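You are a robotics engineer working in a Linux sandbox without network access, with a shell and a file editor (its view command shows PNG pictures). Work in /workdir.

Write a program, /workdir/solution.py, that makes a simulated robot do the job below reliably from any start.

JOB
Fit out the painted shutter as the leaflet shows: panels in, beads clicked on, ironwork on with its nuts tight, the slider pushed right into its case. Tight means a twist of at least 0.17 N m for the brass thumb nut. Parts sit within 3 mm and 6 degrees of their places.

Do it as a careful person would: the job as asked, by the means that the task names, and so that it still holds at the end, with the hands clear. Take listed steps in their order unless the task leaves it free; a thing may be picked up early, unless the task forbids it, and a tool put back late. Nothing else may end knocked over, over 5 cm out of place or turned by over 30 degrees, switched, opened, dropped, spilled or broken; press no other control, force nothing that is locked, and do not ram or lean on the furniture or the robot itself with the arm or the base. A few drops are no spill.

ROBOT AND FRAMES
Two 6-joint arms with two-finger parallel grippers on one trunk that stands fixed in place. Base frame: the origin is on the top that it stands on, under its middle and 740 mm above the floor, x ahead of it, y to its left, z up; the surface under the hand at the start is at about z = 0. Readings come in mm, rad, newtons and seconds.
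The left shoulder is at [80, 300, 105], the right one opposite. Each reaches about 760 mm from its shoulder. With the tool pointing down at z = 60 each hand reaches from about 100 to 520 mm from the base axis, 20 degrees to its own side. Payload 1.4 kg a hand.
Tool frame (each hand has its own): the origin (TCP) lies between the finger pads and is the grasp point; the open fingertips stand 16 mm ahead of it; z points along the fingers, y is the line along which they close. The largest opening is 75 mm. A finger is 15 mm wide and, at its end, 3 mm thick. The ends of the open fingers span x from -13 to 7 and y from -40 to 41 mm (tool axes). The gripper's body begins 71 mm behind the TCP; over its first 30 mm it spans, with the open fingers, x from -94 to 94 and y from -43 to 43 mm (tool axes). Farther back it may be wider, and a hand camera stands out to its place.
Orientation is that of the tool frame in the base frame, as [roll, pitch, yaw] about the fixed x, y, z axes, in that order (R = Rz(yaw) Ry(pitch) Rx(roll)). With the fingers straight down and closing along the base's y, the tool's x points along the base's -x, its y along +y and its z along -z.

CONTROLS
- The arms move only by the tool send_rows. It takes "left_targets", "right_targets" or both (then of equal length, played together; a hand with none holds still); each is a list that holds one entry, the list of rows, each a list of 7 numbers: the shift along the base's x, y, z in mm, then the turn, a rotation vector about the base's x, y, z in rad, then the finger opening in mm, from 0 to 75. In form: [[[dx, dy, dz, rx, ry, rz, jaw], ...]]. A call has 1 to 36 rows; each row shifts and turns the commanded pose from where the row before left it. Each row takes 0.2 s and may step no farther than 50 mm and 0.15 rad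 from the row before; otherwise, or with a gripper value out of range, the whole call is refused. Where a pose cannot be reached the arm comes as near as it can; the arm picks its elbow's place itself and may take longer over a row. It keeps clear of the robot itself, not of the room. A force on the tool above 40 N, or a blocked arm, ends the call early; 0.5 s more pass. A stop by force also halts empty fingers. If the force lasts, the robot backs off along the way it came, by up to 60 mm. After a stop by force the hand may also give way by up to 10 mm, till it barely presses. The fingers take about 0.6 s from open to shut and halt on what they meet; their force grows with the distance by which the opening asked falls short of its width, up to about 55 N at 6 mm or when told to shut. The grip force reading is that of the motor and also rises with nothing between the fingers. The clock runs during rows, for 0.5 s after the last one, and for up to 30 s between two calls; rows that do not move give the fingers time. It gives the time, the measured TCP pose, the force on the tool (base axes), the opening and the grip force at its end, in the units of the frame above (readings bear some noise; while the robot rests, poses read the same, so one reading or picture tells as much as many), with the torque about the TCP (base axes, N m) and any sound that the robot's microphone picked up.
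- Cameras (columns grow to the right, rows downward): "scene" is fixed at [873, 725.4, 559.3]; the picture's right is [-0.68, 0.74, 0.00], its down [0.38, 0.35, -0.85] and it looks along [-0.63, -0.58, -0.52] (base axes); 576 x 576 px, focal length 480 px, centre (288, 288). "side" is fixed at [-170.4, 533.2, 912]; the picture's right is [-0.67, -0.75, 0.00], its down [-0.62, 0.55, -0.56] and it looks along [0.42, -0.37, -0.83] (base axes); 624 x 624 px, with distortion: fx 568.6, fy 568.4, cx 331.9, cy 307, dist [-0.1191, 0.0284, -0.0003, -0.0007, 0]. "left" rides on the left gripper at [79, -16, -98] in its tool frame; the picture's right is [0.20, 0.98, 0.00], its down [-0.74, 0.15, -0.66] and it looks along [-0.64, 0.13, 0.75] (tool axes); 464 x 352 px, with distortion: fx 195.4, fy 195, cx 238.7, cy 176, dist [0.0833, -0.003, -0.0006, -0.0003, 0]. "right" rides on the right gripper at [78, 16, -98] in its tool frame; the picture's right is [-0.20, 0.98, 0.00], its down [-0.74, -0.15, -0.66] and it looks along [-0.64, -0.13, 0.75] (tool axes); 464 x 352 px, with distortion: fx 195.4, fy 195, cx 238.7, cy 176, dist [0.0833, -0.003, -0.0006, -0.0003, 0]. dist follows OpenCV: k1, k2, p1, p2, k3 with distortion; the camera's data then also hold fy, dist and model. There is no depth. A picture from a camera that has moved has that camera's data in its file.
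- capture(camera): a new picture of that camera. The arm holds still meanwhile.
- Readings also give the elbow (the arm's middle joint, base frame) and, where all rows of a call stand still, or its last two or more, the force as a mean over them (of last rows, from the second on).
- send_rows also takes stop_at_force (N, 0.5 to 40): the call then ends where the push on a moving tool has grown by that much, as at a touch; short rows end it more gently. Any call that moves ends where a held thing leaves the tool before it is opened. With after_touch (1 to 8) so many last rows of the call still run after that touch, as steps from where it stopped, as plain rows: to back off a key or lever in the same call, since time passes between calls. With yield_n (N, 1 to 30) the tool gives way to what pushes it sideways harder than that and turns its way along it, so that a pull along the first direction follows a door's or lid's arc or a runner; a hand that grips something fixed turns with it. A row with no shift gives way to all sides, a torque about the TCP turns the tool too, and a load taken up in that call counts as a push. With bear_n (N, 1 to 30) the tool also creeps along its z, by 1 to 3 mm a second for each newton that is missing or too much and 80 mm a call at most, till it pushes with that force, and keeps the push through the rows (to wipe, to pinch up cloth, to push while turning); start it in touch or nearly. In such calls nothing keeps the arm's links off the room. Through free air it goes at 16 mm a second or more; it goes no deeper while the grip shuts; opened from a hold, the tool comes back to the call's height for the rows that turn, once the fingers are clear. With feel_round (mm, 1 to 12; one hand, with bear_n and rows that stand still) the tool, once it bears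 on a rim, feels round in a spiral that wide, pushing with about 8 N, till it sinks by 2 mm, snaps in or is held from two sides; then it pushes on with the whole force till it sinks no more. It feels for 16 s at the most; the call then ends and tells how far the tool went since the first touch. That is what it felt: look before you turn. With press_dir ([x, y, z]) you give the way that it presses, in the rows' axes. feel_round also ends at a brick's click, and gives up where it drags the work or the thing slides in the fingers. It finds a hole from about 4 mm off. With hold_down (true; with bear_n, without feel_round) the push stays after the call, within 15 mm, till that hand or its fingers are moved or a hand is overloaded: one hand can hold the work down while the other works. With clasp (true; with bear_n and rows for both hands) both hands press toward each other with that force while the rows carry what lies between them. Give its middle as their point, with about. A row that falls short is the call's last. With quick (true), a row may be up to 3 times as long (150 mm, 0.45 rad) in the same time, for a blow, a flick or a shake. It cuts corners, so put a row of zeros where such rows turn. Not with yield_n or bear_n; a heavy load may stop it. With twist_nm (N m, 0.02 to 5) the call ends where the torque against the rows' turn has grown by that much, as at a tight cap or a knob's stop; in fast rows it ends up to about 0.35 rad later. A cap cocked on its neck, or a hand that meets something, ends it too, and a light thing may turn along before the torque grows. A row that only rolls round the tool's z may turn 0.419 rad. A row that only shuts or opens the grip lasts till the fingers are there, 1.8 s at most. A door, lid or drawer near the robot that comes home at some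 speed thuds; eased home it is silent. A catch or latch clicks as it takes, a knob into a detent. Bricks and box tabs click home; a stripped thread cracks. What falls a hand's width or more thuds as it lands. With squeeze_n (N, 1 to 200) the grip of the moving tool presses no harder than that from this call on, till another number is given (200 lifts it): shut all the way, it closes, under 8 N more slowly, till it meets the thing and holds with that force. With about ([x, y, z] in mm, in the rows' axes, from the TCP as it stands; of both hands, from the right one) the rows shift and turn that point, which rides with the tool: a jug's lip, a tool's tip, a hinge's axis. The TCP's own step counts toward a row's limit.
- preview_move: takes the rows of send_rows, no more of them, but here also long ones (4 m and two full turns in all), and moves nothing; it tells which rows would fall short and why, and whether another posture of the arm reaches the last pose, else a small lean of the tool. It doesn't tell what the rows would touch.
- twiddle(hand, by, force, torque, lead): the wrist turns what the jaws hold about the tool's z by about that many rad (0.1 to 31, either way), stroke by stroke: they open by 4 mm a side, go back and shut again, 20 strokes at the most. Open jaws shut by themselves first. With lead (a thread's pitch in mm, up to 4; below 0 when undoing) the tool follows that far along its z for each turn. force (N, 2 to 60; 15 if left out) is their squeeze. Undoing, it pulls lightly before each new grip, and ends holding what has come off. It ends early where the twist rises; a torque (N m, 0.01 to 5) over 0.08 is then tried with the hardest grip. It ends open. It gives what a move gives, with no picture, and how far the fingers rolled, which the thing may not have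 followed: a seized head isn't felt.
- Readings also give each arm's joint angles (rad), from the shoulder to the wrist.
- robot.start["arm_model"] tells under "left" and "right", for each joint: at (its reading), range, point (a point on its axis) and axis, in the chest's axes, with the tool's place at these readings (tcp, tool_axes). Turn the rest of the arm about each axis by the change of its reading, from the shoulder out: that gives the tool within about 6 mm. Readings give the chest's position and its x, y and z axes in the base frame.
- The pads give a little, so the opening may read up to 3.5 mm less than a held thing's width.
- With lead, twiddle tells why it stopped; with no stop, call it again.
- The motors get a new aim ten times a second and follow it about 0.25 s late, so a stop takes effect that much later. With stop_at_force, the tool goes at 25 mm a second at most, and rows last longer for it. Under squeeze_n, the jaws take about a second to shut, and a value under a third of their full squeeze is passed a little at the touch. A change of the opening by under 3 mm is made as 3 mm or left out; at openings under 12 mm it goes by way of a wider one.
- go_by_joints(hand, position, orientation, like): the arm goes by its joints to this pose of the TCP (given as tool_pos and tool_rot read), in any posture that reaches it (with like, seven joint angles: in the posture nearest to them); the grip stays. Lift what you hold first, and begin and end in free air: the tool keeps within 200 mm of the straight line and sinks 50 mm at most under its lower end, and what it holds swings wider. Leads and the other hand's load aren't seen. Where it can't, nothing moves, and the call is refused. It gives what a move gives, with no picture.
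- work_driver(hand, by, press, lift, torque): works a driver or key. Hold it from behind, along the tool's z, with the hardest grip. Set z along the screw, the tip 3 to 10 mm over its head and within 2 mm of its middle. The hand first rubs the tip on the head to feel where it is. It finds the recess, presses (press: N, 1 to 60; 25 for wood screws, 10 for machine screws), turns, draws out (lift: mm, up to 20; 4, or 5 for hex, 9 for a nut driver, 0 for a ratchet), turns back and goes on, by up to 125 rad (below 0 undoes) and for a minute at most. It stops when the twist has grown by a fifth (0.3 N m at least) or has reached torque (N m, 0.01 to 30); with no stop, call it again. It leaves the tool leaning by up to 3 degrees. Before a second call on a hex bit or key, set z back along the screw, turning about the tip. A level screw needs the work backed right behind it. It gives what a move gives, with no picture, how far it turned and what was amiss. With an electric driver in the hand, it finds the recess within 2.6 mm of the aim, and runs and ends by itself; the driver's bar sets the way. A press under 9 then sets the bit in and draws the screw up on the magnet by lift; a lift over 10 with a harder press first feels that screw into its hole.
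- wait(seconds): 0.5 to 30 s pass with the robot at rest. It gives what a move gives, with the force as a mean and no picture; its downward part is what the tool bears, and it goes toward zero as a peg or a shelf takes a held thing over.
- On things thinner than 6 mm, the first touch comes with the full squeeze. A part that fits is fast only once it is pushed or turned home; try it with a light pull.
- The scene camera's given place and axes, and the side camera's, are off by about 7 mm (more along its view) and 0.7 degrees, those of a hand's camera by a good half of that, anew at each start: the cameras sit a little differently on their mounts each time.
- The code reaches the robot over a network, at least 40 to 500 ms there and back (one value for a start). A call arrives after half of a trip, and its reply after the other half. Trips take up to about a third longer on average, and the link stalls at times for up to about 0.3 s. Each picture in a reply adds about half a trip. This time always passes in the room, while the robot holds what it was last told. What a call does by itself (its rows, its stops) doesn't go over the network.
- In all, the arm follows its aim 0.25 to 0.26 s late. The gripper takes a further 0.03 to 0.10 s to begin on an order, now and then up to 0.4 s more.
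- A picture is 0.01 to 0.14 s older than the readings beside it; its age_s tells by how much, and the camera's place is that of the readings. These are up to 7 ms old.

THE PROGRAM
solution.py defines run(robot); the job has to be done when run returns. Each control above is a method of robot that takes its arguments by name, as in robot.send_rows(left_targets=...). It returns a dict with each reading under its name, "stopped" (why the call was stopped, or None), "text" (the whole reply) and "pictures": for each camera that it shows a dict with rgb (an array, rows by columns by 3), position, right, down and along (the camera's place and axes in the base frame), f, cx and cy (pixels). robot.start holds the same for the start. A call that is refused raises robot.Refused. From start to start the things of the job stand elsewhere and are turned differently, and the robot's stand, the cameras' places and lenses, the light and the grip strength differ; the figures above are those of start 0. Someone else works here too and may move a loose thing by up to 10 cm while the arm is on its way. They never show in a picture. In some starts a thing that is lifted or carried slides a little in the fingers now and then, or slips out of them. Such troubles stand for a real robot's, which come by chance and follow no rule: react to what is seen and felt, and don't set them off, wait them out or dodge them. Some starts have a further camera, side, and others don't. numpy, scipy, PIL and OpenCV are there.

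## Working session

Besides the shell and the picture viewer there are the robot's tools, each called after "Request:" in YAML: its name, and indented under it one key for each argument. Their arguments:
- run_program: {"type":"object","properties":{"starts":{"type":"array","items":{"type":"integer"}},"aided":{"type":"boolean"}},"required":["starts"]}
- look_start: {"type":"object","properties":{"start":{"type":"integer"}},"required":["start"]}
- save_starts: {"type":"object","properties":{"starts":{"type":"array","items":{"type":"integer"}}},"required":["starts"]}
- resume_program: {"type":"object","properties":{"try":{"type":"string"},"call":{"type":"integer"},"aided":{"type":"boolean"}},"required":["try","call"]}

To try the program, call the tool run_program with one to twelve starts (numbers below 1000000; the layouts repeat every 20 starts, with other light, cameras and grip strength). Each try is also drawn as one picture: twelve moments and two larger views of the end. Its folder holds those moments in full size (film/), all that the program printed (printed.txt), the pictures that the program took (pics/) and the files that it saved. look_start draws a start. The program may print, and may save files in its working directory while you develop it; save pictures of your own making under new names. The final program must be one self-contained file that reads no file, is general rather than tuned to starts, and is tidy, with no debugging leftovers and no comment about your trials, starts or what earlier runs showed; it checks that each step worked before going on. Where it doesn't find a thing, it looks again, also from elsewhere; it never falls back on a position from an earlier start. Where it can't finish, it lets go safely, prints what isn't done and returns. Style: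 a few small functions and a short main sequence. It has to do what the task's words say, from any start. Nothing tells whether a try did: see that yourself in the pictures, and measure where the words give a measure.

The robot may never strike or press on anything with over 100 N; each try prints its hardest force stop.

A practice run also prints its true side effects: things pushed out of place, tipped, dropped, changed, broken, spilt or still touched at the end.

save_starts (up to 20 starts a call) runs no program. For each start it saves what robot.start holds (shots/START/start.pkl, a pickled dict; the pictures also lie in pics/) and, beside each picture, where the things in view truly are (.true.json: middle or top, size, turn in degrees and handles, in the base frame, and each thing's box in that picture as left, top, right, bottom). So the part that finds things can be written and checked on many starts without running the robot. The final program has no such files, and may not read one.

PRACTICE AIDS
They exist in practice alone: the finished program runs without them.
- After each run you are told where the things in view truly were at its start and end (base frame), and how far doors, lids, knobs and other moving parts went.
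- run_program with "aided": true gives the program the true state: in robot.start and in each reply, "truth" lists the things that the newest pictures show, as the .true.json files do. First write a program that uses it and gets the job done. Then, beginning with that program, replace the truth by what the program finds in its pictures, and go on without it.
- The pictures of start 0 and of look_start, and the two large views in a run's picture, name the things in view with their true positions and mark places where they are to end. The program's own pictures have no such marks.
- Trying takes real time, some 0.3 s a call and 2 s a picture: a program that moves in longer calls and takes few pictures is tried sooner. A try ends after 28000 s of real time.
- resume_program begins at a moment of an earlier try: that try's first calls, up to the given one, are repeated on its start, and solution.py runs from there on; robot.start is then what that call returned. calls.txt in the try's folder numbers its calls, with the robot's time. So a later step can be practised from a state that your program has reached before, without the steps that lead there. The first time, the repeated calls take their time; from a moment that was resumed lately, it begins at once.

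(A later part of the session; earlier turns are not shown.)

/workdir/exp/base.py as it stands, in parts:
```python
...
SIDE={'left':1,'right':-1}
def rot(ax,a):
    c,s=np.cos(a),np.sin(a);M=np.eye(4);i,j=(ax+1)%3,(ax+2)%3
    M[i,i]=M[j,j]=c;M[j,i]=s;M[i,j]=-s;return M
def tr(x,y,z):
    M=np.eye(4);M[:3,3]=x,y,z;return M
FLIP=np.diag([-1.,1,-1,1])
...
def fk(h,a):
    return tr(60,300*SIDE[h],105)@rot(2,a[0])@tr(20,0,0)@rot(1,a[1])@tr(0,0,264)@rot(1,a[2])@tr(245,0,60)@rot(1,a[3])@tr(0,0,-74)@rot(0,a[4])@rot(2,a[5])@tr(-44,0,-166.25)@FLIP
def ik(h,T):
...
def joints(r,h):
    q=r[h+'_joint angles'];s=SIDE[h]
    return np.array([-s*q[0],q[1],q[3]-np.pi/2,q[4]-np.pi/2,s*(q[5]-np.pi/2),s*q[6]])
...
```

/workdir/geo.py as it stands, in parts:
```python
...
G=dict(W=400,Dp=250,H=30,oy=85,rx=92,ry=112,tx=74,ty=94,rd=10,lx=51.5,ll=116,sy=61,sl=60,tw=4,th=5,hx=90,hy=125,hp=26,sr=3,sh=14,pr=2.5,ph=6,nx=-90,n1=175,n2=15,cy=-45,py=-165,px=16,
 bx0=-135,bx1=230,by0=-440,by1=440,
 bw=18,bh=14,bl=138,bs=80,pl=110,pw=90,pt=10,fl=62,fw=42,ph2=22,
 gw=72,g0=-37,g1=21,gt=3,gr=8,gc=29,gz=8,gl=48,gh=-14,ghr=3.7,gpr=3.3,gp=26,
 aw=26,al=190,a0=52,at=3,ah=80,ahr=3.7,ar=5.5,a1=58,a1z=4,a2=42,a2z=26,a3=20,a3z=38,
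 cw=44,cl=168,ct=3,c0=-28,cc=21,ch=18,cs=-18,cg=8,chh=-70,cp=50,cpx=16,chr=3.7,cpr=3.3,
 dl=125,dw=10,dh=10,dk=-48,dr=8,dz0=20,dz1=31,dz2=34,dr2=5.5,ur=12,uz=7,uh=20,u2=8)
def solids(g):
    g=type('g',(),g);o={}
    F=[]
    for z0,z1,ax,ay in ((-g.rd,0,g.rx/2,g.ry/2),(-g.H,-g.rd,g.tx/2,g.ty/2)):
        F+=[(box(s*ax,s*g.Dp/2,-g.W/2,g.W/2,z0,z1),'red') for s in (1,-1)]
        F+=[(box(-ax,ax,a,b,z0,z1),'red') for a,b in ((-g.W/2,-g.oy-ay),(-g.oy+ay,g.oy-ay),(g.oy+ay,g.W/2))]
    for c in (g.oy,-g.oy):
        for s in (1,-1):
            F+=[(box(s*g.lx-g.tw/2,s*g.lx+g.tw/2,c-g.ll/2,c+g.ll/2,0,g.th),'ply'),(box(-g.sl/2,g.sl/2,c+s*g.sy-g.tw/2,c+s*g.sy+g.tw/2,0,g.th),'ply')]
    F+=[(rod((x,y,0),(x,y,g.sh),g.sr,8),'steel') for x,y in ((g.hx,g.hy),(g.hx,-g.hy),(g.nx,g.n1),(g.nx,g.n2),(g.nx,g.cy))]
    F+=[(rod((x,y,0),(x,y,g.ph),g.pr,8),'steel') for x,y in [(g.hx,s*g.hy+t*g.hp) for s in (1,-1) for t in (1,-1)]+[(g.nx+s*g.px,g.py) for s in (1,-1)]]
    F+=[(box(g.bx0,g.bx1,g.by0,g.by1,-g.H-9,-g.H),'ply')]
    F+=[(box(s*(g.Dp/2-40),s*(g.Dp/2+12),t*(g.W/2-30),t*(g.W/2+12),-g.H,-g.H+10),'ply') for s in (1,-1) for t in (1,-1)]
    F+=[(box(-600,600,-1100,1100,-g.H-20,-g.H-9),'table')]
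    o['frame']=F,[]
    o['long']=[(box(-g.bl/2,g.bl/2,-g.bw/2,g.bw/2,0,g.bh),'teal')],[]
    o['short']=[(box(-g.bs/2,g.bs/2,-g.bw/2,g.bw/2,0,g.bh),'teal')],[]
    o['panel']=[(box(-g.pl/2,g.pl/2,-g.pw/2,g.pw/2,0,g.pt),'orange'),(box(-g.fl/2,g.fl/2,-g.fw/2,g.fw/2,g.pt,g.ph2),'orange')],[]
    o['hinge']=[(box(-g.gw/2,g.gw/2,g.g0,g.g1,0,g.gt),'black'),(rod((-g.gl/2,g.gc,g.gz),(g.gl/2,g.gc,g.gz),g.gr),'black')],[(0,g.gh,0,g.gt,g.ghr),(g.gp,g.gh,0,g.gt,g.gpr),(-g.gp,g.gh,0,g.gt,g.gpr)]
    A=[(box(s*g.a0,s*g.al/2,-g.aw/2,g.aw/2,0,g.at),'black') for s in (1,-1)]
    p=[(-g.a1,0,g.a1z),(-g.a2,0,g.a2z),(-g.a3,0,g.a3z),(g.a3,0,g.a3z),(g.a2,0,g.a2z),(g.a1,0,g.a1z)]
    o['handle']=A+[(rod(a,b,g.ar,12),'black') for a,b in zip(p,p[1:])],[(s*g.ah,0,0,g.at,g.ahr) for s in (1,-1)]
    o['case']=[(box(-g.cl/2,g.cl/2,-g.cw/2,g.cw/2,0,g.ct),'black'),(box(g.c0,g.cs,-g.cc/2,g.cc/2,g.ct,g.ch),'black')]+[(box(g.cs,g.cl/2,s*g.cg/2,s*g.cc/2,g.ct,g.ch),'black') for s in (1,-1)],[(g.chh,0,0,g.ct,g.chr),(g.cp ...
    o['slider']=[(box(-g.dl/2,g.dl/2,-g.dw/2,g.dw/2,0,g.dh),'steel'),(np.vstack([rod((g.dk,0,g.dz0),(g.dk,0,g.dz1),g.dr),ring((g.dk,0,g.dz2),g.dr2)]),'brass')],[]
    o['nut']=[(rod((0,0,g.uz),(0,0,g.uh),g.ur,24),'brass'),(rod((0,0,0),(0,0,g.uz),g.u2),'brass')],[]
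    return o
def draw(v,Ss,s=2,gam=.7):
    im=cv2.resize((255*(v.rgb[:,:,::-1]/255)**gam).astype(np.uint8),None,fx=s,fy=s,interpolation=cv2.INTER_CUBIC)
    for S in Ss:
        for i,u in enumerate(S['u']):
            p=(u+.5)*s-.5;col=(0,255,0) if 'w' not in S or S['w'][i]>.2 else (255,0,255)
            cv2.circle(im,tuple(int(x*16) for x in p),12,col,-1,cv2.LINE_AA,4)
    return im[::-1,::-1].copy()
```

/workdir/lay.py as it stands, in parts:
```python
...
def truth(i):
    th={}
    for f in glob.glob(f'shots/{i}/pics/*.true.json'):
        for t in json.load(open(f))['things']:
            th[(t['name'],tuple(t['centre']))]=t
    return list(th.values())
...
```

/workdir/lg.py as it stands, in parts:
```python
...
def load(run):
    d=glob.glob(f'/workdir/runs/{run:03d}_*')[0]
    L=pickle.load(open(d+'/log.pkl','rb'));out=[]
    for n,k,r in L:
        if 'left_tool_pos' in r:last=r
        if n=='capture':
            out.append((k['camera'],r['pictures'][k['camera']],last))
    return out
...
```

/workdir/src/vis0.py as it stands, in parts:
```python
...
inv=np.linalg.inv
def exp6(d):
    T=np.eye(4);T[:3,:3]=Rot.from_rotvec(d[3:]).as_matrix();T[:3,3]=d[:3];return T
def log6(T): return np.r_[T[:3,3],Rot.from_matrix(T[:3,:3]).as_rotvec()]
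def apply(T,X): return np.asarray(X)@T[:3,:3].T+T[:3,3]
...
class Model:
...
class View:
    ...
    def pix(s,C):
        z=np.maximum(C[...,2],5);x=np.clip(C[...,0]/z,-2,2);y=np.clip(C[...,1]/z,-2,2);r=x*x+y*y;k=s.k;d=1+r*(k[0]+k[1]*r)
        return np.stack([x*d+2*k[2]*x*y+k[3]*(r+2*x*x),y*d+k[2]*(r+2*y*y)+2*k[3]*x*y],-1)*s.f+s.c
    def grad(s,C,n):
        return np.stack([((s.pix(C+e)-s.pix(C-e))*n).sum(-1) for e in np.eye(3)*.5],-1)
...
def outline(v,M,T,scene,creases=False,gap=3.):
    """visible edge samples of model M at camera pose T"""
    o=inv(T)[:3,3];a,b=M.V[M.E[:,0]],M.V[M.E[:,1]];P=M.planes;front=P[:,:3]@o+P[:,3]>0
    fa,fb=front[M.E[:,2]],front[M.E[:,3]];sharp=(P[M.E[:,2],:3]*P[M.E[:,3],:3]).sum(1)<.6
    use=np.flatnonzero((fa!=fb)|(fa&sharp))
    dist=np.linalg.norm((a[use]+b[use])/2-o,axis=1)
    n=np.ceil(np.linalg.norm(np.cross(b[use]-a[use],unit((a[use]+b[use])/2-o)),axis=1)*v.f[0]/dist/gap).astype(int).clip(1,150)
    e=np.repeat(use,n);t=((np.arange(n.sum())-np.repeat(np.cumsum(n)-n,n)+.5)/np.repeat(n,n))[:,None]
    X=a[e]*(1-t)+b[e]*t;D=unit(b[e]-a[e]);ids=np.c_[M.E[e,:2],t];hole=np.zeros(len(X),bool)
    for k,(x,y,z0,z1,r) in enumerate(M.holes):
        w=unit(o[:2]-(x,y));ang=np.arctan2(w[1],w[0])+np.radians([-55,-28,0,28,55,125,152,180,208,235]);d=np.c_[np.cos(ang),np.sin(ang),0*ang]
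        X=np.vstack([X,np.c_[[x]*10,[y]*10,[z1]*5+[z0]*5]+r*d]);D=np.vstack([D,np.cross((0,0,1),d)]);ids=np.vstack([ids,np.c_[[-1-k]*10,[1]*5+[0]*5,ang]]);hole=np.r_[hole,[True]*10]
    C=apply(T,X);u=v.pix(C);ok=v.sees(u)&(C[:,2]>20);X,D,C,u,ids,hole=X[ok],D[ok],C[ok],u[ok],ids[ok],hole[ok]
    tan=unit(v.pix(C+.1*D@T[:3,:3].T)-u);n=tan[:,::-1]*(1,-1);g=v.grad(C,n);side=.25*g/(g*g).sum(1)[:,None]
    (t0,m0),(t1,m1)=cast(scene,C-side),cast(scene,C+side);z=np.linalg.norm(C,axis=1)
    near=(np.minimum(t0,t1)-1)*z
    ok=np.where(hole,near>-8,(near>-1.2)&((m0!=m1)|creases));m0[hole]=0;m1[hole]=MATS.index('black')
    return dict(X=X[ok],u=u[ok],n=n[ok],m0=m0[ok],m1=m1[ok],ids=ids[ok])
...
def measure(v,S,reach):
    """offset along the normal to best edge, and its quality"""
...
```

View /workdir/v/a.png

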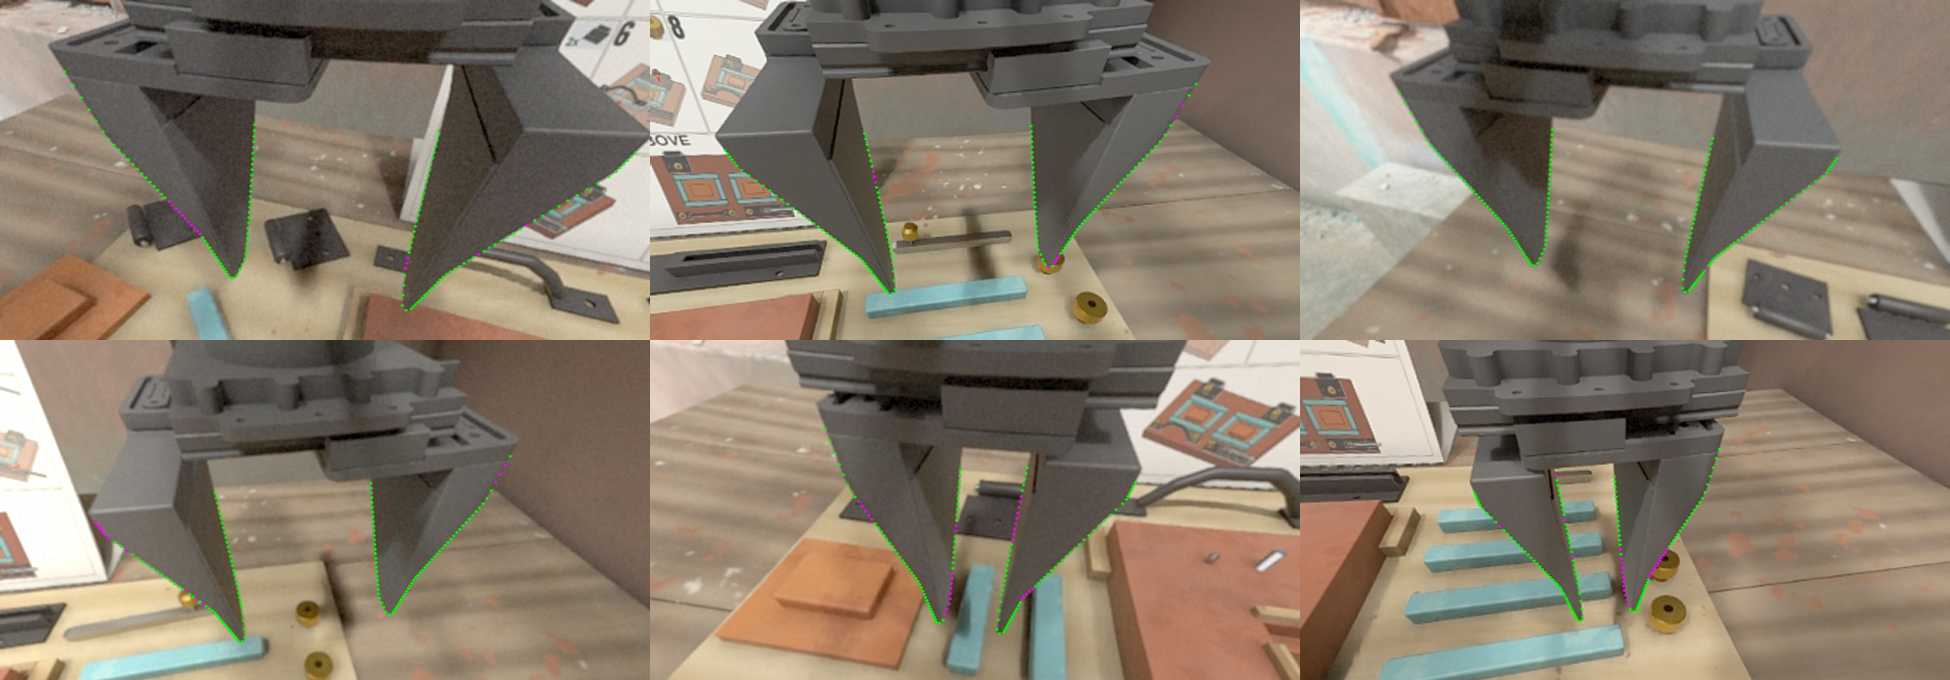

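```bash
cd /workdir; cat > ba.py <<'E'
from geo import *
from lg import load
from base import *
from lay import truth
import pickle,sys
np.set_printoptions(precision=1,suppress=True,linewidth=170)
NOM,FV,FD=pickle.load(open('fing.pkl','rb'));SG=np.array([-1]*7+[1]*7)
def mask(v,h,mount,jaw):
    P=(FV+np.outer(SG,(0,jaw/2,0)))*(1,SIDE[h],1);u=v.pix(apply(inv(mount),P));m=np.zeros_like(v.free)
    for p in (u[:7],u[7:]): cv2.fillPoly(m,[np.rint(np.vstack([p,[p[-1,0],400],[p[0,0],400]])).astype(np.int32)],1)
    m[255:]=1;v.free[cv2.dilate(m,np.ones((7,7)))>0]=0
def things(i):
    o=[]
    for t in truth(i):
        k=[k for k in ('long','short','panel','hinge','handle','case','slider','nut') if k in t['name']][0]
        o.append([k,tr(*t['centre'][:2],t['foot_top_z'][0])@rot(2,np.radians(t['yaw']+(90 if k=='short' else 0)))])
    return o
def pts(sol,name,ids):
    V=np.vstack([p for p,_ in sol[name][0]]);i=ids[:,0].astype(int);j=ids[:,1].astype(int);t=ids[:,2:]
    X=V[np.maximum(i,0)]*(1-t)+V[j]*t
    if (i<0).any():
        Hh=np.array(sol[name][1])[-1-i[i<0]];a=t[i<0,0];X[i<0]=np.c_[Hh[:,0]+Hh[:,4]*np.cos(a),Hh[:,1]+Hh[:,4]*np.sin(a),np.where(j[i<0]==1,Hh[:,3],Hh[:,2])]
    return X
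if __name__=='__main__':
  S=load(3);W=[['frame',tr(325,-35,39)]]+things(4);mount={h:NOM[h]@exp6(FD[8+(h=='right')]) for h in SIDE}
  ims=[]
  for k in [1]+list(range(8,28))+[29]+list(range(36,59)):
    h,p,r=S[k];v=View(p);mask(v,h,mount[h],r[h+'_gripper_width']);a=ik(h,v.T@inv(NOM[h]));a=joints(r,h) if a is None else a
    ims.append(dict(k=k,h=h,v=v,a=a,d=np.zeros(6),F=r[h+'_force']))
  off={h:np.zeros(6) for h in SIDE};g=dict(G);keys=list(g)
  cam=lambda I,o=0:fk(I['h'],I['a']+off[I['h']]+o)@mount[I['h']]@exp6(I['d'])
  nG=len(keys);nW=len(W);o0=nG+6*nW;c0=o0+12;N=c0+6*len(ims);W0=[T.copy() for _,T in W]
  for it,reach in enumerate((20,16,12,10,8,8,6,6,5,4,4,3,3,2.5,2,2,2,2)):
    sol=solids(g);M={k:Model(*x) for k,x in sol.items()};H=np.zeros((N,N));b=np.zeros(N);R=[]
    dsol=[solids({**g,k:g[k]+.01}) for k in keys] if it>=6 else []
    uses={n:[j for j,d in enumerate(dsol) if not(np.allclose(np.vstack([p for p,_ in d[n][0]]),M[n].V,atol=1e-6,rtol=0) and d[n][1]==sol[n][1])] for n in M}
    for ii,I in enumerate(ims):
        v=I['v'];C=cam(I);sc=[(M[n],inv(C)@T) for n,T in W];Jo=np.array([log6(inv(C)@cam(I,e*1e-5))/1e-5 for e in np.eye(6)]).T;I['S']=[]
        for wi,((n,_),(m,T)) in enumerate(zip(W,sc)):
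            s=outline(v,m,T,sc,creases=it>=10)
            if not len(s['u']):continue
            o,q=measure(v,s,reach);Cc=apply(T,s['X']);gr=v.grad(Cc,s['n']);gb=gr@T[:3,:3]
            w=q/(1+(o/max(reach/3,.7))**2)*np.where(s['m0']==s['m1'],.5,1);s['w']=q;s['o']=o;I['S'].append(s);R+=list(o[q>.5])
            Jc=-np.c_[gr,np.cross(Cc,gr)];X0=pts(sol,n,s['ids'])
            J=np.c_[np.array([((pts(dsol[j],n,s['ids'])-X0)*gb).sum(1)/.01 for j in uses[n]]).reshape(-1,len(o)).T,gb,np.cross(s['X'],gb),Jc@Jo,Jc]
            ix=np.r_[uses[n],nG+6*wi:nG+6*wi+6,np.arange(6)+o0+6*(I['h']=='right'),c0+6*ii:c0+6*ii+6].astype(int)
            H[np.ix_(ix,ix)]+=J.T@(J*w[:,None]);b[ix]+=J.T@(w*o)
    fix=['bl','bs','pl','pw','al','cl','dl']
    sg=np.r_[[.05 if k in fix else 30 if k[:2] in('bx','by') else 3 for k in keys],[10,10,3,1e-4,1e-4,.002],np.tile([.4,.4,.01,1e-5,1e-5,.003],nW-1),np.full(12,.05),np.tile(np.array([3,3,3,.02,.02,.02])*(.1 if it<3 else 1),len(ims))]
    cur=np.r_[[g[k]-G[k] for k in keys],np.concatenate([log6(inv(A)@T) for A,(_,T) in zip(W0,W)]),off['left'],off['right'],np.concatenate([I['d'] for I in ims])]
    x=np.linalg.solve(H+np.diag(1/sg**2),b-cur/sg**2)
    for j,k in enumerate(keys):g[k]+=x[j]
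    for j in range(nW):W[j][1]=W[j][1]@exp6(x[nG+6*j:nG+6*j+6])
    off['left']+=x[o0:o0+6];off['right']+=x[o0+6:o0+12]
    for j,I in enumerate(ims):I['d']=I['d']+x[c0+6*j:c0+6*j+6]
    if it%3==2:print(it,len(R),'%.3f'%np.median(np.abs(R)),W[0][1][:3,3],np.degrees(off['left']),np.degrees(off['right']))
  print(' '.join(f'{k}={g[k]:.1f}' for k in keys))
  pickle.dump((g,W,off,mount,[{**I,'C':cam(I)} for I in ims]),open('ba.pkl','wb'))
  o=[draw(I['v'],I['S'],1.4)[130:] for I in ims if I['k'] in (9,13,15,19,21,37,39,42,44,50,53,11)]
  cv2.imwrite('v/a.png',np.vstack([np.hstack(o[k:k+3]) for k in range(0,12,3)]))
E
time python3 ba.py
```

```text
2 12639 0.851 [323.2 -35.5  39.9] [ 0.4  0.7 -0.9  1.7 -0.7 -0.9] [ 0.1  1.  -1.2  2.4 -0.8  1.8]
5 12495 0.511 [325.8 -35.4  39.6] [ 0.6  1.  -1.5  1.9 -0.7 -0.9] [-0.   1.6 -2.1  2.7 -0.8  1.9]
8 14986 0.211 [326.7 -34.9  36.1] [ 0.3  0.6 -0.3  0.8 -0.2 -0.6] [ 0.2  1.4 -1.2  1.7 -1.3  1.5]
11 28235 0.266 [326.8 -34.9  36. ] [ 0.4  0.7 -0.3  0.8 -0.3 -0.7] [ 0.2  1.4 -1.3  1.8 -1.3  1.5]
14 27450 0.200 [326.8 -34.9  35.9] [ 0.4  0.6 -0.3  0.8 -0.3 -0.7] [ 0.2  1.4 -1.3  1.8 -1.3  1.5]
17 27388 0.180 [326.8 -35.   35.9] [ 0.4  0.6 -0.3  0.8 -0.3 -0.6] [ 0.2  1.4 -1.3  1.8 -1.4  1.5]
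W=399.6 Dp=249.9 H=27.0 oy=84.9 rx=91.7 ry=111.3 tx=74.7 ty=94.6 rd=9.7 lx=50.0 ll=116.9 sy=59.9 sl=59.5 tw=4.9 th=4.7 hx=88.3 hy=124.9 hp=25.9 sr=2.7 sh=13.5 pr=1.9 ph=6.8 nx=-93.1 n1=175.1 n2=14.9 cy=-44.9 py=-164.8 px=16.4 bx0=-149.6 bx1=229.2 by0=-449.4 by1=449.0 bw=17.1 bh=12.2 bl=138.0 bs=80.0 pl=110.0 pw=90.0 pt=8.3 fl=60.4 fw=40.8 ph2=19.2 gw=71.9 g0=-36.9 g1=21.9 gt=2.7 gr=7.2 gc=29.5 gz=7.4 gl=49.7 gh=-11.5 ghr=4.4 gpr=5.2 gp=26.5 aw=25.9 al=190.0 a0=52.1 at=2.8 ah=80.2 ahr=-0.3 ar=5.1 a1=57.0 a1z=5.8 a2=40.2 a2z=24.5 a3=20.3 a3z=36.5 cw=44.0 cl=168.0 ct=3.3 c0=-28.7 cc=17.3 ch=17.5 cs=-17.8 cg=7.1 chh=-69.2 cp=45.5 cpx=19.0 chr=0.3 cpr=6.1 dl=125.0 dw=10.1 dh=9.7 dk=-41.8 dr=7.8 dz0=20.4 dz1=30.6 dz2=33.3 dr2=5.1 ur=11.6 uz=7.1 uh=19.0 u2=8.1
real	0m54.440s
user	1m24.853s
sys	0m0.877s
```

View /workdir/v/a.png

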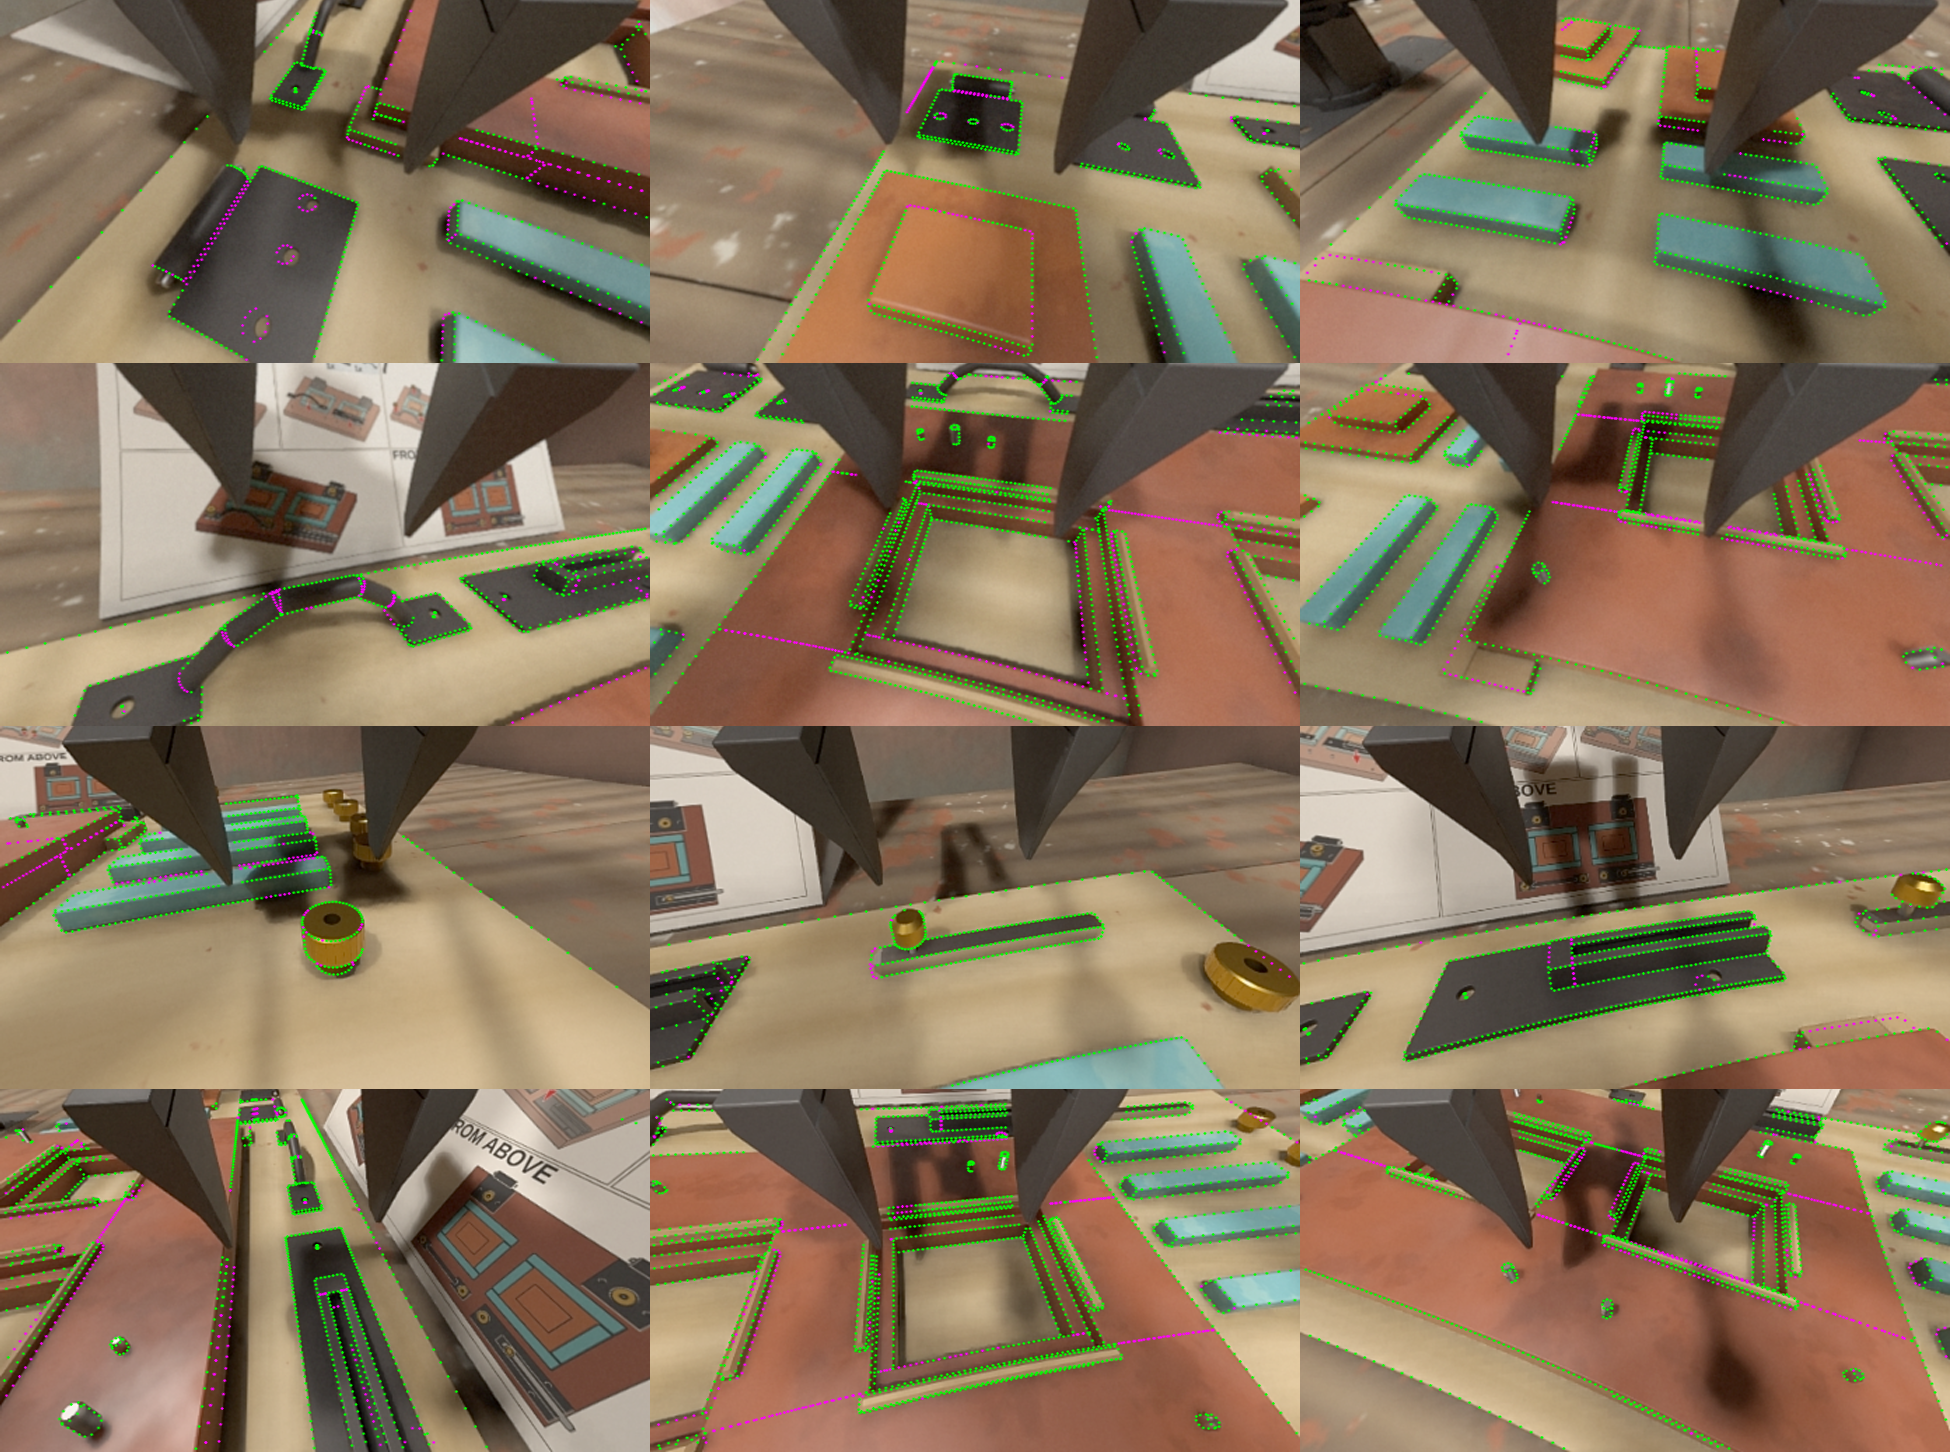

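```bash
cd /workdir; python3 - <<'E'
s=open('src/vis0.py').read()
s=s.replace("D=np.vstack([D,np.cross((0,0,1),d)])","D=np.vstack([D,np.cross((0,0,-1),d)])")
open('src/vis0.py','w').write(s)
s=open('geo.py').read()
s=s.replace("def solids(g):","""G.update(W=400,Dp=250,H=28,oy=85,rx=92,ry=112,tx=75,ty=95,lx=50,ll=117,sy=60,sl=60,tw=5,th=5,hx=88,sr=2.8,pr=2,ph=7,nx=-93,bx0=-150,by0=-450,by1=450,bw=17.2,bh=13.5,fl=60,fw=40,ph2=21.5,g1=22,gr=7.5,gl=50,ar=5.3,a1=57,a1z=6,a2=40,a2z=25,a3z=38,cc=18,cg=7,dk=-42,chh=-69,cp=51,
 bz=.5,pz=1,fz=0,dz=.2,ur=11.7)
def solids(g):""")
s=s.replace("g.bw/2,0,g.bh","g.bw/2,g.bz,g.bh").replace("g.pw/2,0,g.pt","g.pw/2,g.pz,g.pt").replace("g.dw/2,0,g.dh","g.dw/2,g.dz,g.dh")
open('geo.py','w').write(s)
s=open('ba.py').read()
s=s.replace("tr(325,-35,39)","tr(327,-35,37)").replace("fix=['bl','bs','pl','pw','al','cl','dl']","fix=['W','al','cl','ch','gw','cw','aw','ah','gp']")
s=s.replace("(20,16,12,10,8,8,6,6,5,4,4,3,3,2.5,2,2,2,2)","(16,12,8,6,4,4,3,3,3,3,2.5,2,2,2,2)")
s=s.replace("(9,13,15,19,21,37,39,42,44,50,53,11)","(8,15,42,45,10,12)").replace("range(0,12,3)","range(0,6,3)")
open('ba.py','w').write(s)
E
time python3 ba.py; python3 -c "
from ba import *
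g,W,off,mount,ims=pickle.load(open('ba.pkl','rb'))
for I in ims:
    d=log6(inv(fk(I['h'],I['a']+off[I['h']]))@I['C']@inv(mount[I['h']]));a=ik(I['h'],I['C']@inv(mount[I['h']]))
    if a is not None and I['k']%2: print(I['k'],d[:3],np.degrees(d[3:]),'| a',np.degrees(I['a']).round(),'da',np.degrees(a-I['a']).round(1))
print([(n,T[:3,3].round(1)) for n,T in W[:8]])
"
```

```text
2 13070 0.439 [324.5 -35.4  37.6] [ 0.2  0.5 -0.5  1.2 -0.3 -0.6] [ 0.2  1.  -1.   1.9 -1.2  1.5]
5 14484 0.226 [326.5 -35.1  37.1] [ 0.4  0.8 -0.8  1.2 -0.3 -0.6] [ 0.2  1.5 -1.6  2.1 -1.3  1.5]
8 14452 0.132 [326.7 -35.1  36.2] [ 0.3  0.7 -0.5  1.  -0.2 -0.6] [ 0.3  1.5 -1.4  1.9 -1.3  1.4]
11 26822 0.205 [326.8 -35.1  36.3] [ 0.4  0.7 -0.5  1.  -0.3 -0.6] [ 0.3  1.5 -1.5  1.9 -1.3  1.5]
14 27004 0.182 [326.8 -35.1  36.3] [ 0.4  0.7 -0.5  1.  -0.3 -0.6] [ 0.3  1.5 -1.4  1.9 -1.3  1.4]
W=400.0 Dp=250.0 H=27.1 oy=85.0 rx=91.8 ry=111.4 tx=74.7 ty=94.7 rd=9.7 lx=50.0 ll=116.8 sy=59.9 sl=59.3 tw=4.8 th=4.8 hx=88.4 hy=125.1 hp=26.0 sr=2.7 sh=13.4 pr=2.1 ph=6.6 nx=-93.1 n1=175.3 n2=14.9 cy=-44.9 py=-165.1 px=16.1 bx0=-149.7 bx1=229.2 by0=-448.8 by1=449.1 bw=17.1 bh=12.8 bl=136.7 bs=79.5 pl=109.8 pw=90.0 pt=9.1 fl=60.2 fw=40.6 ph2=20.1 gw=72.0 g0=-36.8 g1=22.1 gt=2.9 gr=7.3 gc=29.7 gz=7.5 gl=49.8 gh=-14.8 ghr=3.6 gpr=3.0 gp=26.0 aw=26.0 al=190.0 a0=52.1 at=3.0 ah=80.0 ahr=3.6 ar=5.1 a1=57.1 a1z=5.9 a2=40.0 a2z=24.8 a3=20.1 a3z=36.6 cw=43.9 cl=168.0 ct=3.5 c0=-28.8 cc=17.2 ch=17.9 cs=-17.8 cg=7.2 chh=-69.0 cp=51.2 cpx=15.9 chr=3.7 cpr=3.1 dl=123.3 dw=10.0 dh=9.9 dk=-41.4 dr=7.8 dz0=20.7 dz1=30.9 dz2=33.6 dr2=5.2 ur=11.6 uz=8.0 uh=19.5 u2=7.5 bz=0.6 pz=1.3 fz=0.0 dz=9.9
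1 [-0.4 -0.9  0.1] [ 0.2 -0.3 -0.1] | a [ -9.  11.  14. -25.  -0.   9.] da [ 0.3  0.6 -0.4  0.7 -0.5 -0.5]
9 [ 0.3  2.3 -1.5] [ 0.  -0.2 -0.2] | a [-18.  39. -23. -16.  -0. -62.] da [ 0.6  1.2 -1.7  1.6 -0.5 -0.7]
11 [-0.9 -2.4  0.5] [ 0.5 -0.1 -0.1] | a [  8.  17.   6. -33.  -1.  -8.] da [ 0.2  0.8 -0.6  0.9 -0.8 -0.4]
13 [ 1.7 -1.3  0. ] [ 0.1  0.6 -0.3] | a [-13.  -3.  31. -26.   9. 103.] da [ 0.4  0.8 -0.5  0.6 -0.9 -0.4]
15 [ 0.4 -0.4  0.2] [0.2 0.3 0.3] | a [-26.  37. -27. -40.  -2.  -3.] da [ 0.4  0.9 -0.9  1.4 -0.5 -0.9]
17 [-1.1  1.3 -0.2] [-0.2  0.2 -0.1] | a [-27.  40. -32. -12.   3.  26.] da [ 0.5  1.2 -1.4  1.6 -0.2 -0.7]
19 [-0.9  1.6  0.1] [-0.3 -0.1 -0.1] | a [-37.  30. -13. -17.   0.  36.] da [ 0.5  0.7 -0.6  1.1  0.1 -0.6]
21 [0.5 0.9 1.3] [-0.3 -0.1  0.1] | a [-39.  10.  12. -22.   0.  40.] da [ 0.2  0.7 -0.2  0.8  0.1 -0.6]
23 [2.1 2.2 0.5] [-0.3  0.4 -0.2] | a [-50.  34. -22. -12.   0. -39.] da [ 0.6  0.8 -0.5  1.   0.2 -0.6]
25 [1.  2.  0.4] [-0.3  0.5 -0. ] | a [-41.  33. -30. -23.   0.   2.] da [ 0.5  1.  -0.9  1.5 -0.1 -0.7]
27 [0.5 0.3 0.7] [-0.4  0.1 -0. ] | a [-40.  19. -10.  -9.   0.   0.] da [ 0.2  0.6 -0.2  0.8  0.1 -0.5]
29 [-1.5  4.7  1.6] [-0.3 -0.  -0.1] | a [-19.   7.  18. -25.   0.  19.] da [ 1.   1.5 -1.1  1.6 -1.   0.7]
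37 [1.1 6.1 5.4] [-0.1  0.2  0.1] | a [-29. -21.  51. -56.  14.  26.] da [ 1.9  1.6 -0.3  0.5 -2.  -0.1]
39 [-1.3  3.6 -0.2] [-0.2  0.4 -0.1] | a [ -5.  36. -22. -34.   2.   5.] da [ 0.7  2.1 -2.7  2.9 -1.3  1.2]
41 [ 5.7  3.4 -2.5] [ 0.3  0.5 -0.2] | a [-15.  40. -29. -15.  -9. -65.] da [ 1.   2.3 -3.2  3.4 -1.   0.8]
43 [-0.7 -0.2  0.1] [0.2 0.6 0. ] | a [ 14.  35. -20. -39.  -6. -13.] da [ 0.2  2.3 -3.   3.2 -1.4  1.4]
45 [ 0.8 -2.4 -0.8] [-0.1  0.5  0.4] | a [ 16.  39. -24. -23.  28.  71.] da [ 0.2  2.5 -3.3  3.1 -1.8  1.3]
47 [-0.5  0.8 -0.3] [ 0.2  0.5 -0.2] | a [ 21.  35. -23. -26.  -5. -20.] da [ 0.4  2.3 -2.9  3.  -1.4  1.5]
49 [-0.5 -1.3 -0.7] [ 0.3  0.3 -0.1] | a [ 30.  28. -14. -19.  -2. -29.] da [ 0.1  1.8 -2.2  2.6 -1.4  1.7]
51 [-1.2 -3.5  0.6] [0.4 0.1 0.1] | a [ 35.  17.   3. -20.  -0. -35.] da [-0.2  1.6 -1.4  2.1 -1.6  1.9]
53 [ 0.5 -5.3  0.4] [0.4 0.1 0. ] | a [ 48.  18.   1. -19.  -0. -18.] da [-0.4  1.2 -1.   1.9 -1.7  2. ]
55 [ 0.3 -0.5  0.8] [ 0.2 -0.2 -0.1] | a [ 21.  10.  12. -21.  -0. -80.] da [ 0.4  1.6 -1.4  1.9 -1.5  1.4]
57 [-5.2  4.7  4.5] [-0.8 -0.  -0.3] | a [ 42.  11. -17. -23.  -1.  -2.] da [ 0.6  2.9 -2.9  1.8 -0.7  1.4]
[('frame', array([326.8, -35.1,  36.3])), ('panel', array([232.2, 390. ,   9. ])), ('panel', array([361. , 347.1,   9. ])), ('hinge', array([481.9, 360.4,   9. ])), ('hinge', array([482.1, 252.2,   9. ])), ('handle', array([512.3,  70. ,   9. ])), ('case', array([ 512. , -139.1,    9. ])), ('slider', array([ 512. , -351.9,    9. ]))]
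real	0m44.611s
user	1m9.846s
sys	0m0.700s
```

View /workdir/v/a.png

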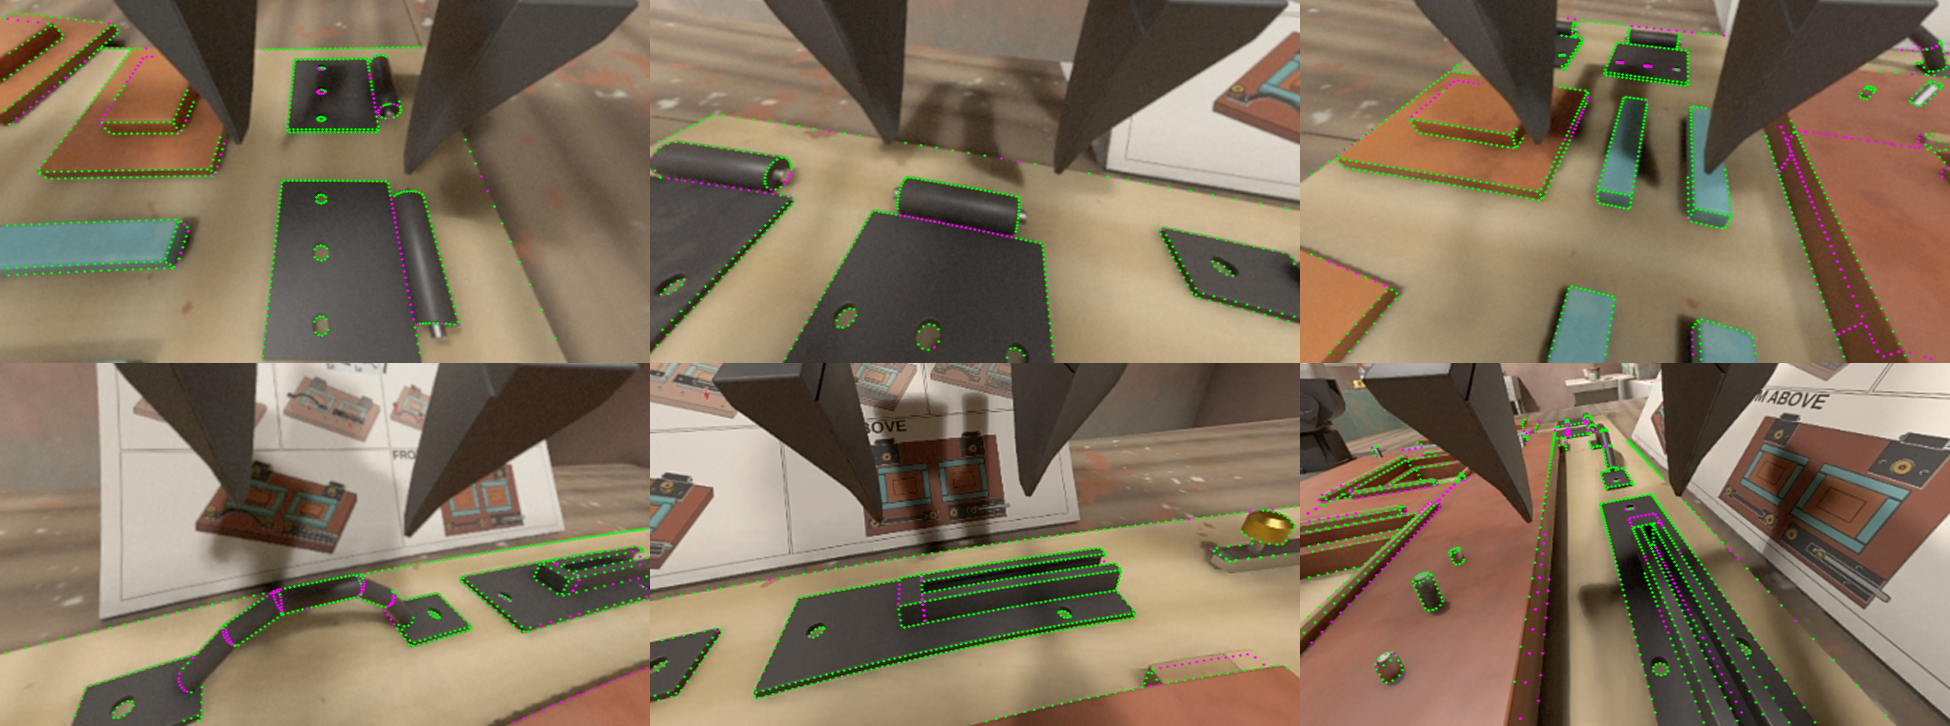

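```bash
cd /workdir; cat > cal.py <<'E'
from ba import *
from scipy.optimize import least_squares
g,W,off,mount,ims=pickle.load(open('ba.pkl','rb'))
L=pickle.load(open('runs/003_start4/log.pkl','rb'));dirs=[];prev={h:joints(L[0][2],h) for h in SIDE};sg={h:np.zeros(6) for h in SIDE}
for n,k,r in L:
    if 'left_tool_pos' in r:
        for h in SIDE:
            a=joints(r,h);d=a-prev[h];sg[h]=np.where(abs(d)>.006,np.sign(d),sg[h]);prev[h]=a
    if n=='capture':dirs.append(sg[k['camera']].copy())
M={k:Model(*x) for k,x in solids(g).items()}
for I in ims:
    H=np.zeros((6,6));v=I['v']
    sc=[(M[n],inv(I['C'])@T) for n,T in W]
    for m,T in sc:
        s=outline(v,m,T,sc)
        if len(s['u']):
            o,q=measure(v,s,2);C=apply(T,s['X']);gr=v.grad(C,s['n']);J=np.c_[gr,np.cross(C,gr)];H+=J.T@(J*q[:,None])/4
    I['cov']=inv(H+np.eye(6)*1e-4)
def fk2(h,a,p,sg):
    s1,s2,s3=np.sin(a[1]),np.cos(a[1]+a[2]),np.sin(a[1]+a[2]+a[3])
    a=a+p[6:12]+np.array([0,p[15]*s1+p[16]*s2,p[17]*s2,p[18]*s3,p[19]*np.sin(a[4]),0])+p[26:32]*sg+p[32:38]*a
    return tr(60,300*SIDE[h],105)@exp6(p[:6])@rot(2,a[0])@tr(20,0,0)@rot(1,a[1])@tr(0,0,264+p[12])@rot(1,a[2])@tr(245+p[13],0,60)@rot(1,a[3])@tr(0,0,-74+p[14])@rot(0,a[4])@rot(2,a[5])@tr(-44,0,-166.25)@FLIP@mount[h]@exp6(p[20:26])
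sig=np.r_[[5]*3,[.02]*3,[.04]*6,[3]*3,[.02]*5,[.7]*3,[.005]*3,[.005]*6,[.02]*6]
groups=dict(bt=range(3),br=range(3,5),off=range(6,12),len=range(12,15),sag=range(15,20),mt=range(20,26),play=range(26,32),gain=range(32,38))
for use in ('off','off bt','off bt br mt','off br mt len','off mt sag','off bt mt sag','off bt br mt len sag','off bt mt play','off mt gain','off bt br mt len sag play gain'):
  for h in SIDE:
    ix=[i for k in use.split() for i in groups[k]];II=[I for I in ims if I['h']==h]
    def errs(x):
        p=np.zeros(38);p[ix]=x*sig[ix];return np.array([log6(inv(fk2(h,I['a'],p,dirs[I['k']]))@I['C']) for I in II])
    Ws=[np.linalg.cholesky(inv(I['cov']+np.diag([.4]*3+[.002]*3)**2)).T for I in II]
    r=least_squares(lambda x:np.r_[np.concatenate([w@e for w,e in zip(Ws,errs(x))]),x],np.zeros(len(ix)));e=errs(r.x)
    p=r.x*sig[ix];p=np.where(sig[ix]<.1,np.degrees(p),p)
    print(use,h,'%.0f'%r.cost,e[:,:3].std(0).round(2)*10,np.degrees(e[:,3:].std(0))*10,p if len(use)in(6,9,12,13,14,30) else '')
E
time python3 cal.py
```

```text
off left 223 [10.6  8.5 10.4] [2.6 2.5 1.9] 
off right 723 [30.9 16.9 20.8] [2.3 2.6 2. ] 
off bt left 134 [6.9 7.5 8.3] [2.7 2.5 1.9] [ 0.2 -0.  -0.4  1.8 -0.2 -0.5  4.  -0.8 -4.2]
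off bt right 163 [16.3  7.1 13. ] [2.3 2.5 1.2] [ 0.4  0.1  0.4  1.8 -1.4  1.3  8.   1.1 -0.7]
off bt br mt left 52 [5.2 5.8 4.2] [1.9 1.4 0.9] [ 0.2  1.1  0.   1.1 -0.7 -0.5  4.6  0.3 -2.9 -0.1 -1.1  0.4 -0.1 -1.5  0.   0.1 -0. ]
off bt br mt right 126 [16.   7.4 12.4] [2.1 2.4 1.3] [ 0.5  0.5  0.2  1.9 -1.3  1.4  8.4  1.1 -2.   0.1 -0.3 -0.5 -0.  -1.4 -0.  -0.1  0. ]
off br mt len left 128 [13.7  7.7  7.4] [2.1 1.4 1.2] [ 0.4  1.9 -0.5  1.1 -0.5 -0.8 -0.3 -1.4  0.5 -0.5 -0.4  0.2  0.1 -0.1 -0.7  2.   0.3]
off br mt len right 473 [32.1 13.7 18.7] [2.8 3.  3.2] [ 0.2  1.9 -0.4  1.7 -1.2  1.6  0.4 -1.2 -0.3  0.3 -0.1  0.1 -0.1  0.   0.7  4.3  0.3]
off mt sag left 178 [9.9 7.7 8.2] [2.  2.5 2.2] 
off mt sag right 609 [30.5 13.3 19.2] [3.7 2.5 2.2] 
off bt mt sag left 82 [7.7 6.7 5.5] [1.5 2.4 1.9] [ 0.1 -1.9 -0.8  0.7 -0.4 -0.4  5.3 -0.4 -0.4  0.1 -0.9 -0.3 -0.   0.2  0.1  0.1  1.7  1.6 -0.5 -1.1]
off bt mt sag right 110 [17.6  6.6 14.6] [1.3 2.5 1.4] [ 0.5  0.1  0.7  1.9 -1.3  1.3  9.3  1.5 -2.2 -0.3 -0.3 -0.5 -0.1 -0.2 -0.   0.6 -0.6 -0.2 -0.3 -1.1]
off bt br mt len sag left 40 [5.1 4.3 4.2] [0.8 1.3 0.9] 
off bt br mt len sag right 101 [15.9  6.3 14.2] [1.2 2.2 1.2] 
off bt mt play left 71 [4.7 7.  4.7] [2.1 1.6 2.1] [ 0.2  0.2 -0.5  1.5 -0.3 -0.5  3.6 -0.3 -3.3  0.2 -0.4 -0.8  0.1  0.1  0.  -0.1  0.   0.  -0.1 -0.2 -0.1]
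off bt mt play right 98 [15.7  6.2 12.3] [1.8 2.  1.3] [ 0.4  0.2  0.2  1.8 -1.2  1.4  7.8  1.2 -1.4 -0.4 -0.2 -1.1 -0.  -0.2 -0.  -0.1 -0.  -0.  -0.  -0.2 -0.1]
off mt gain left 141 [7.8 8.8 6.5] [2.4 1.8 3.1] 
off mt gain right 332 [21.6 11.6 14.6] [3.8 4.  3.7] 
off bt br mt len sag play gain left 15 [3.3 2.7 2.5] [0.8 0.7 0.5] [ 0.3  0.4  0.3  0.8 -0.8 -0.5  4.4  0.1 -1.1 -0.  -0.9  0.2 -0.6 -0.4 -0.   0.1  0.1  0.5  0.6 -0.1  0.1  0.1  0.3 -0.6  0.  -0.1 -0.   0.  -0.  -0.1 -0.1  0.1  0.1
 -0.2  0.1  0.   0.1]
off bt br mt len sag play gain right 78 [15.4  4.4 14.5] [1.  1.8 1. ] [ 0.4 -0.5 -0.4  2.3 -1.1  1.4  8.5  1.2 -0.6 -0.  -0.2 -0.4 -0.3 -0.6 -0.  -0.2 -0.  -2.3  1.4 -1.3 -0.5  0.   0.3 -0.1 -0.2 -0.1  0.  -0.  -0.  -0.2 -0.   0.1  1.5
  0.4 -0.5 -0.4 -0. ]
real	0m9.249s
user	0m10.745s
sys	0m0.204s
```

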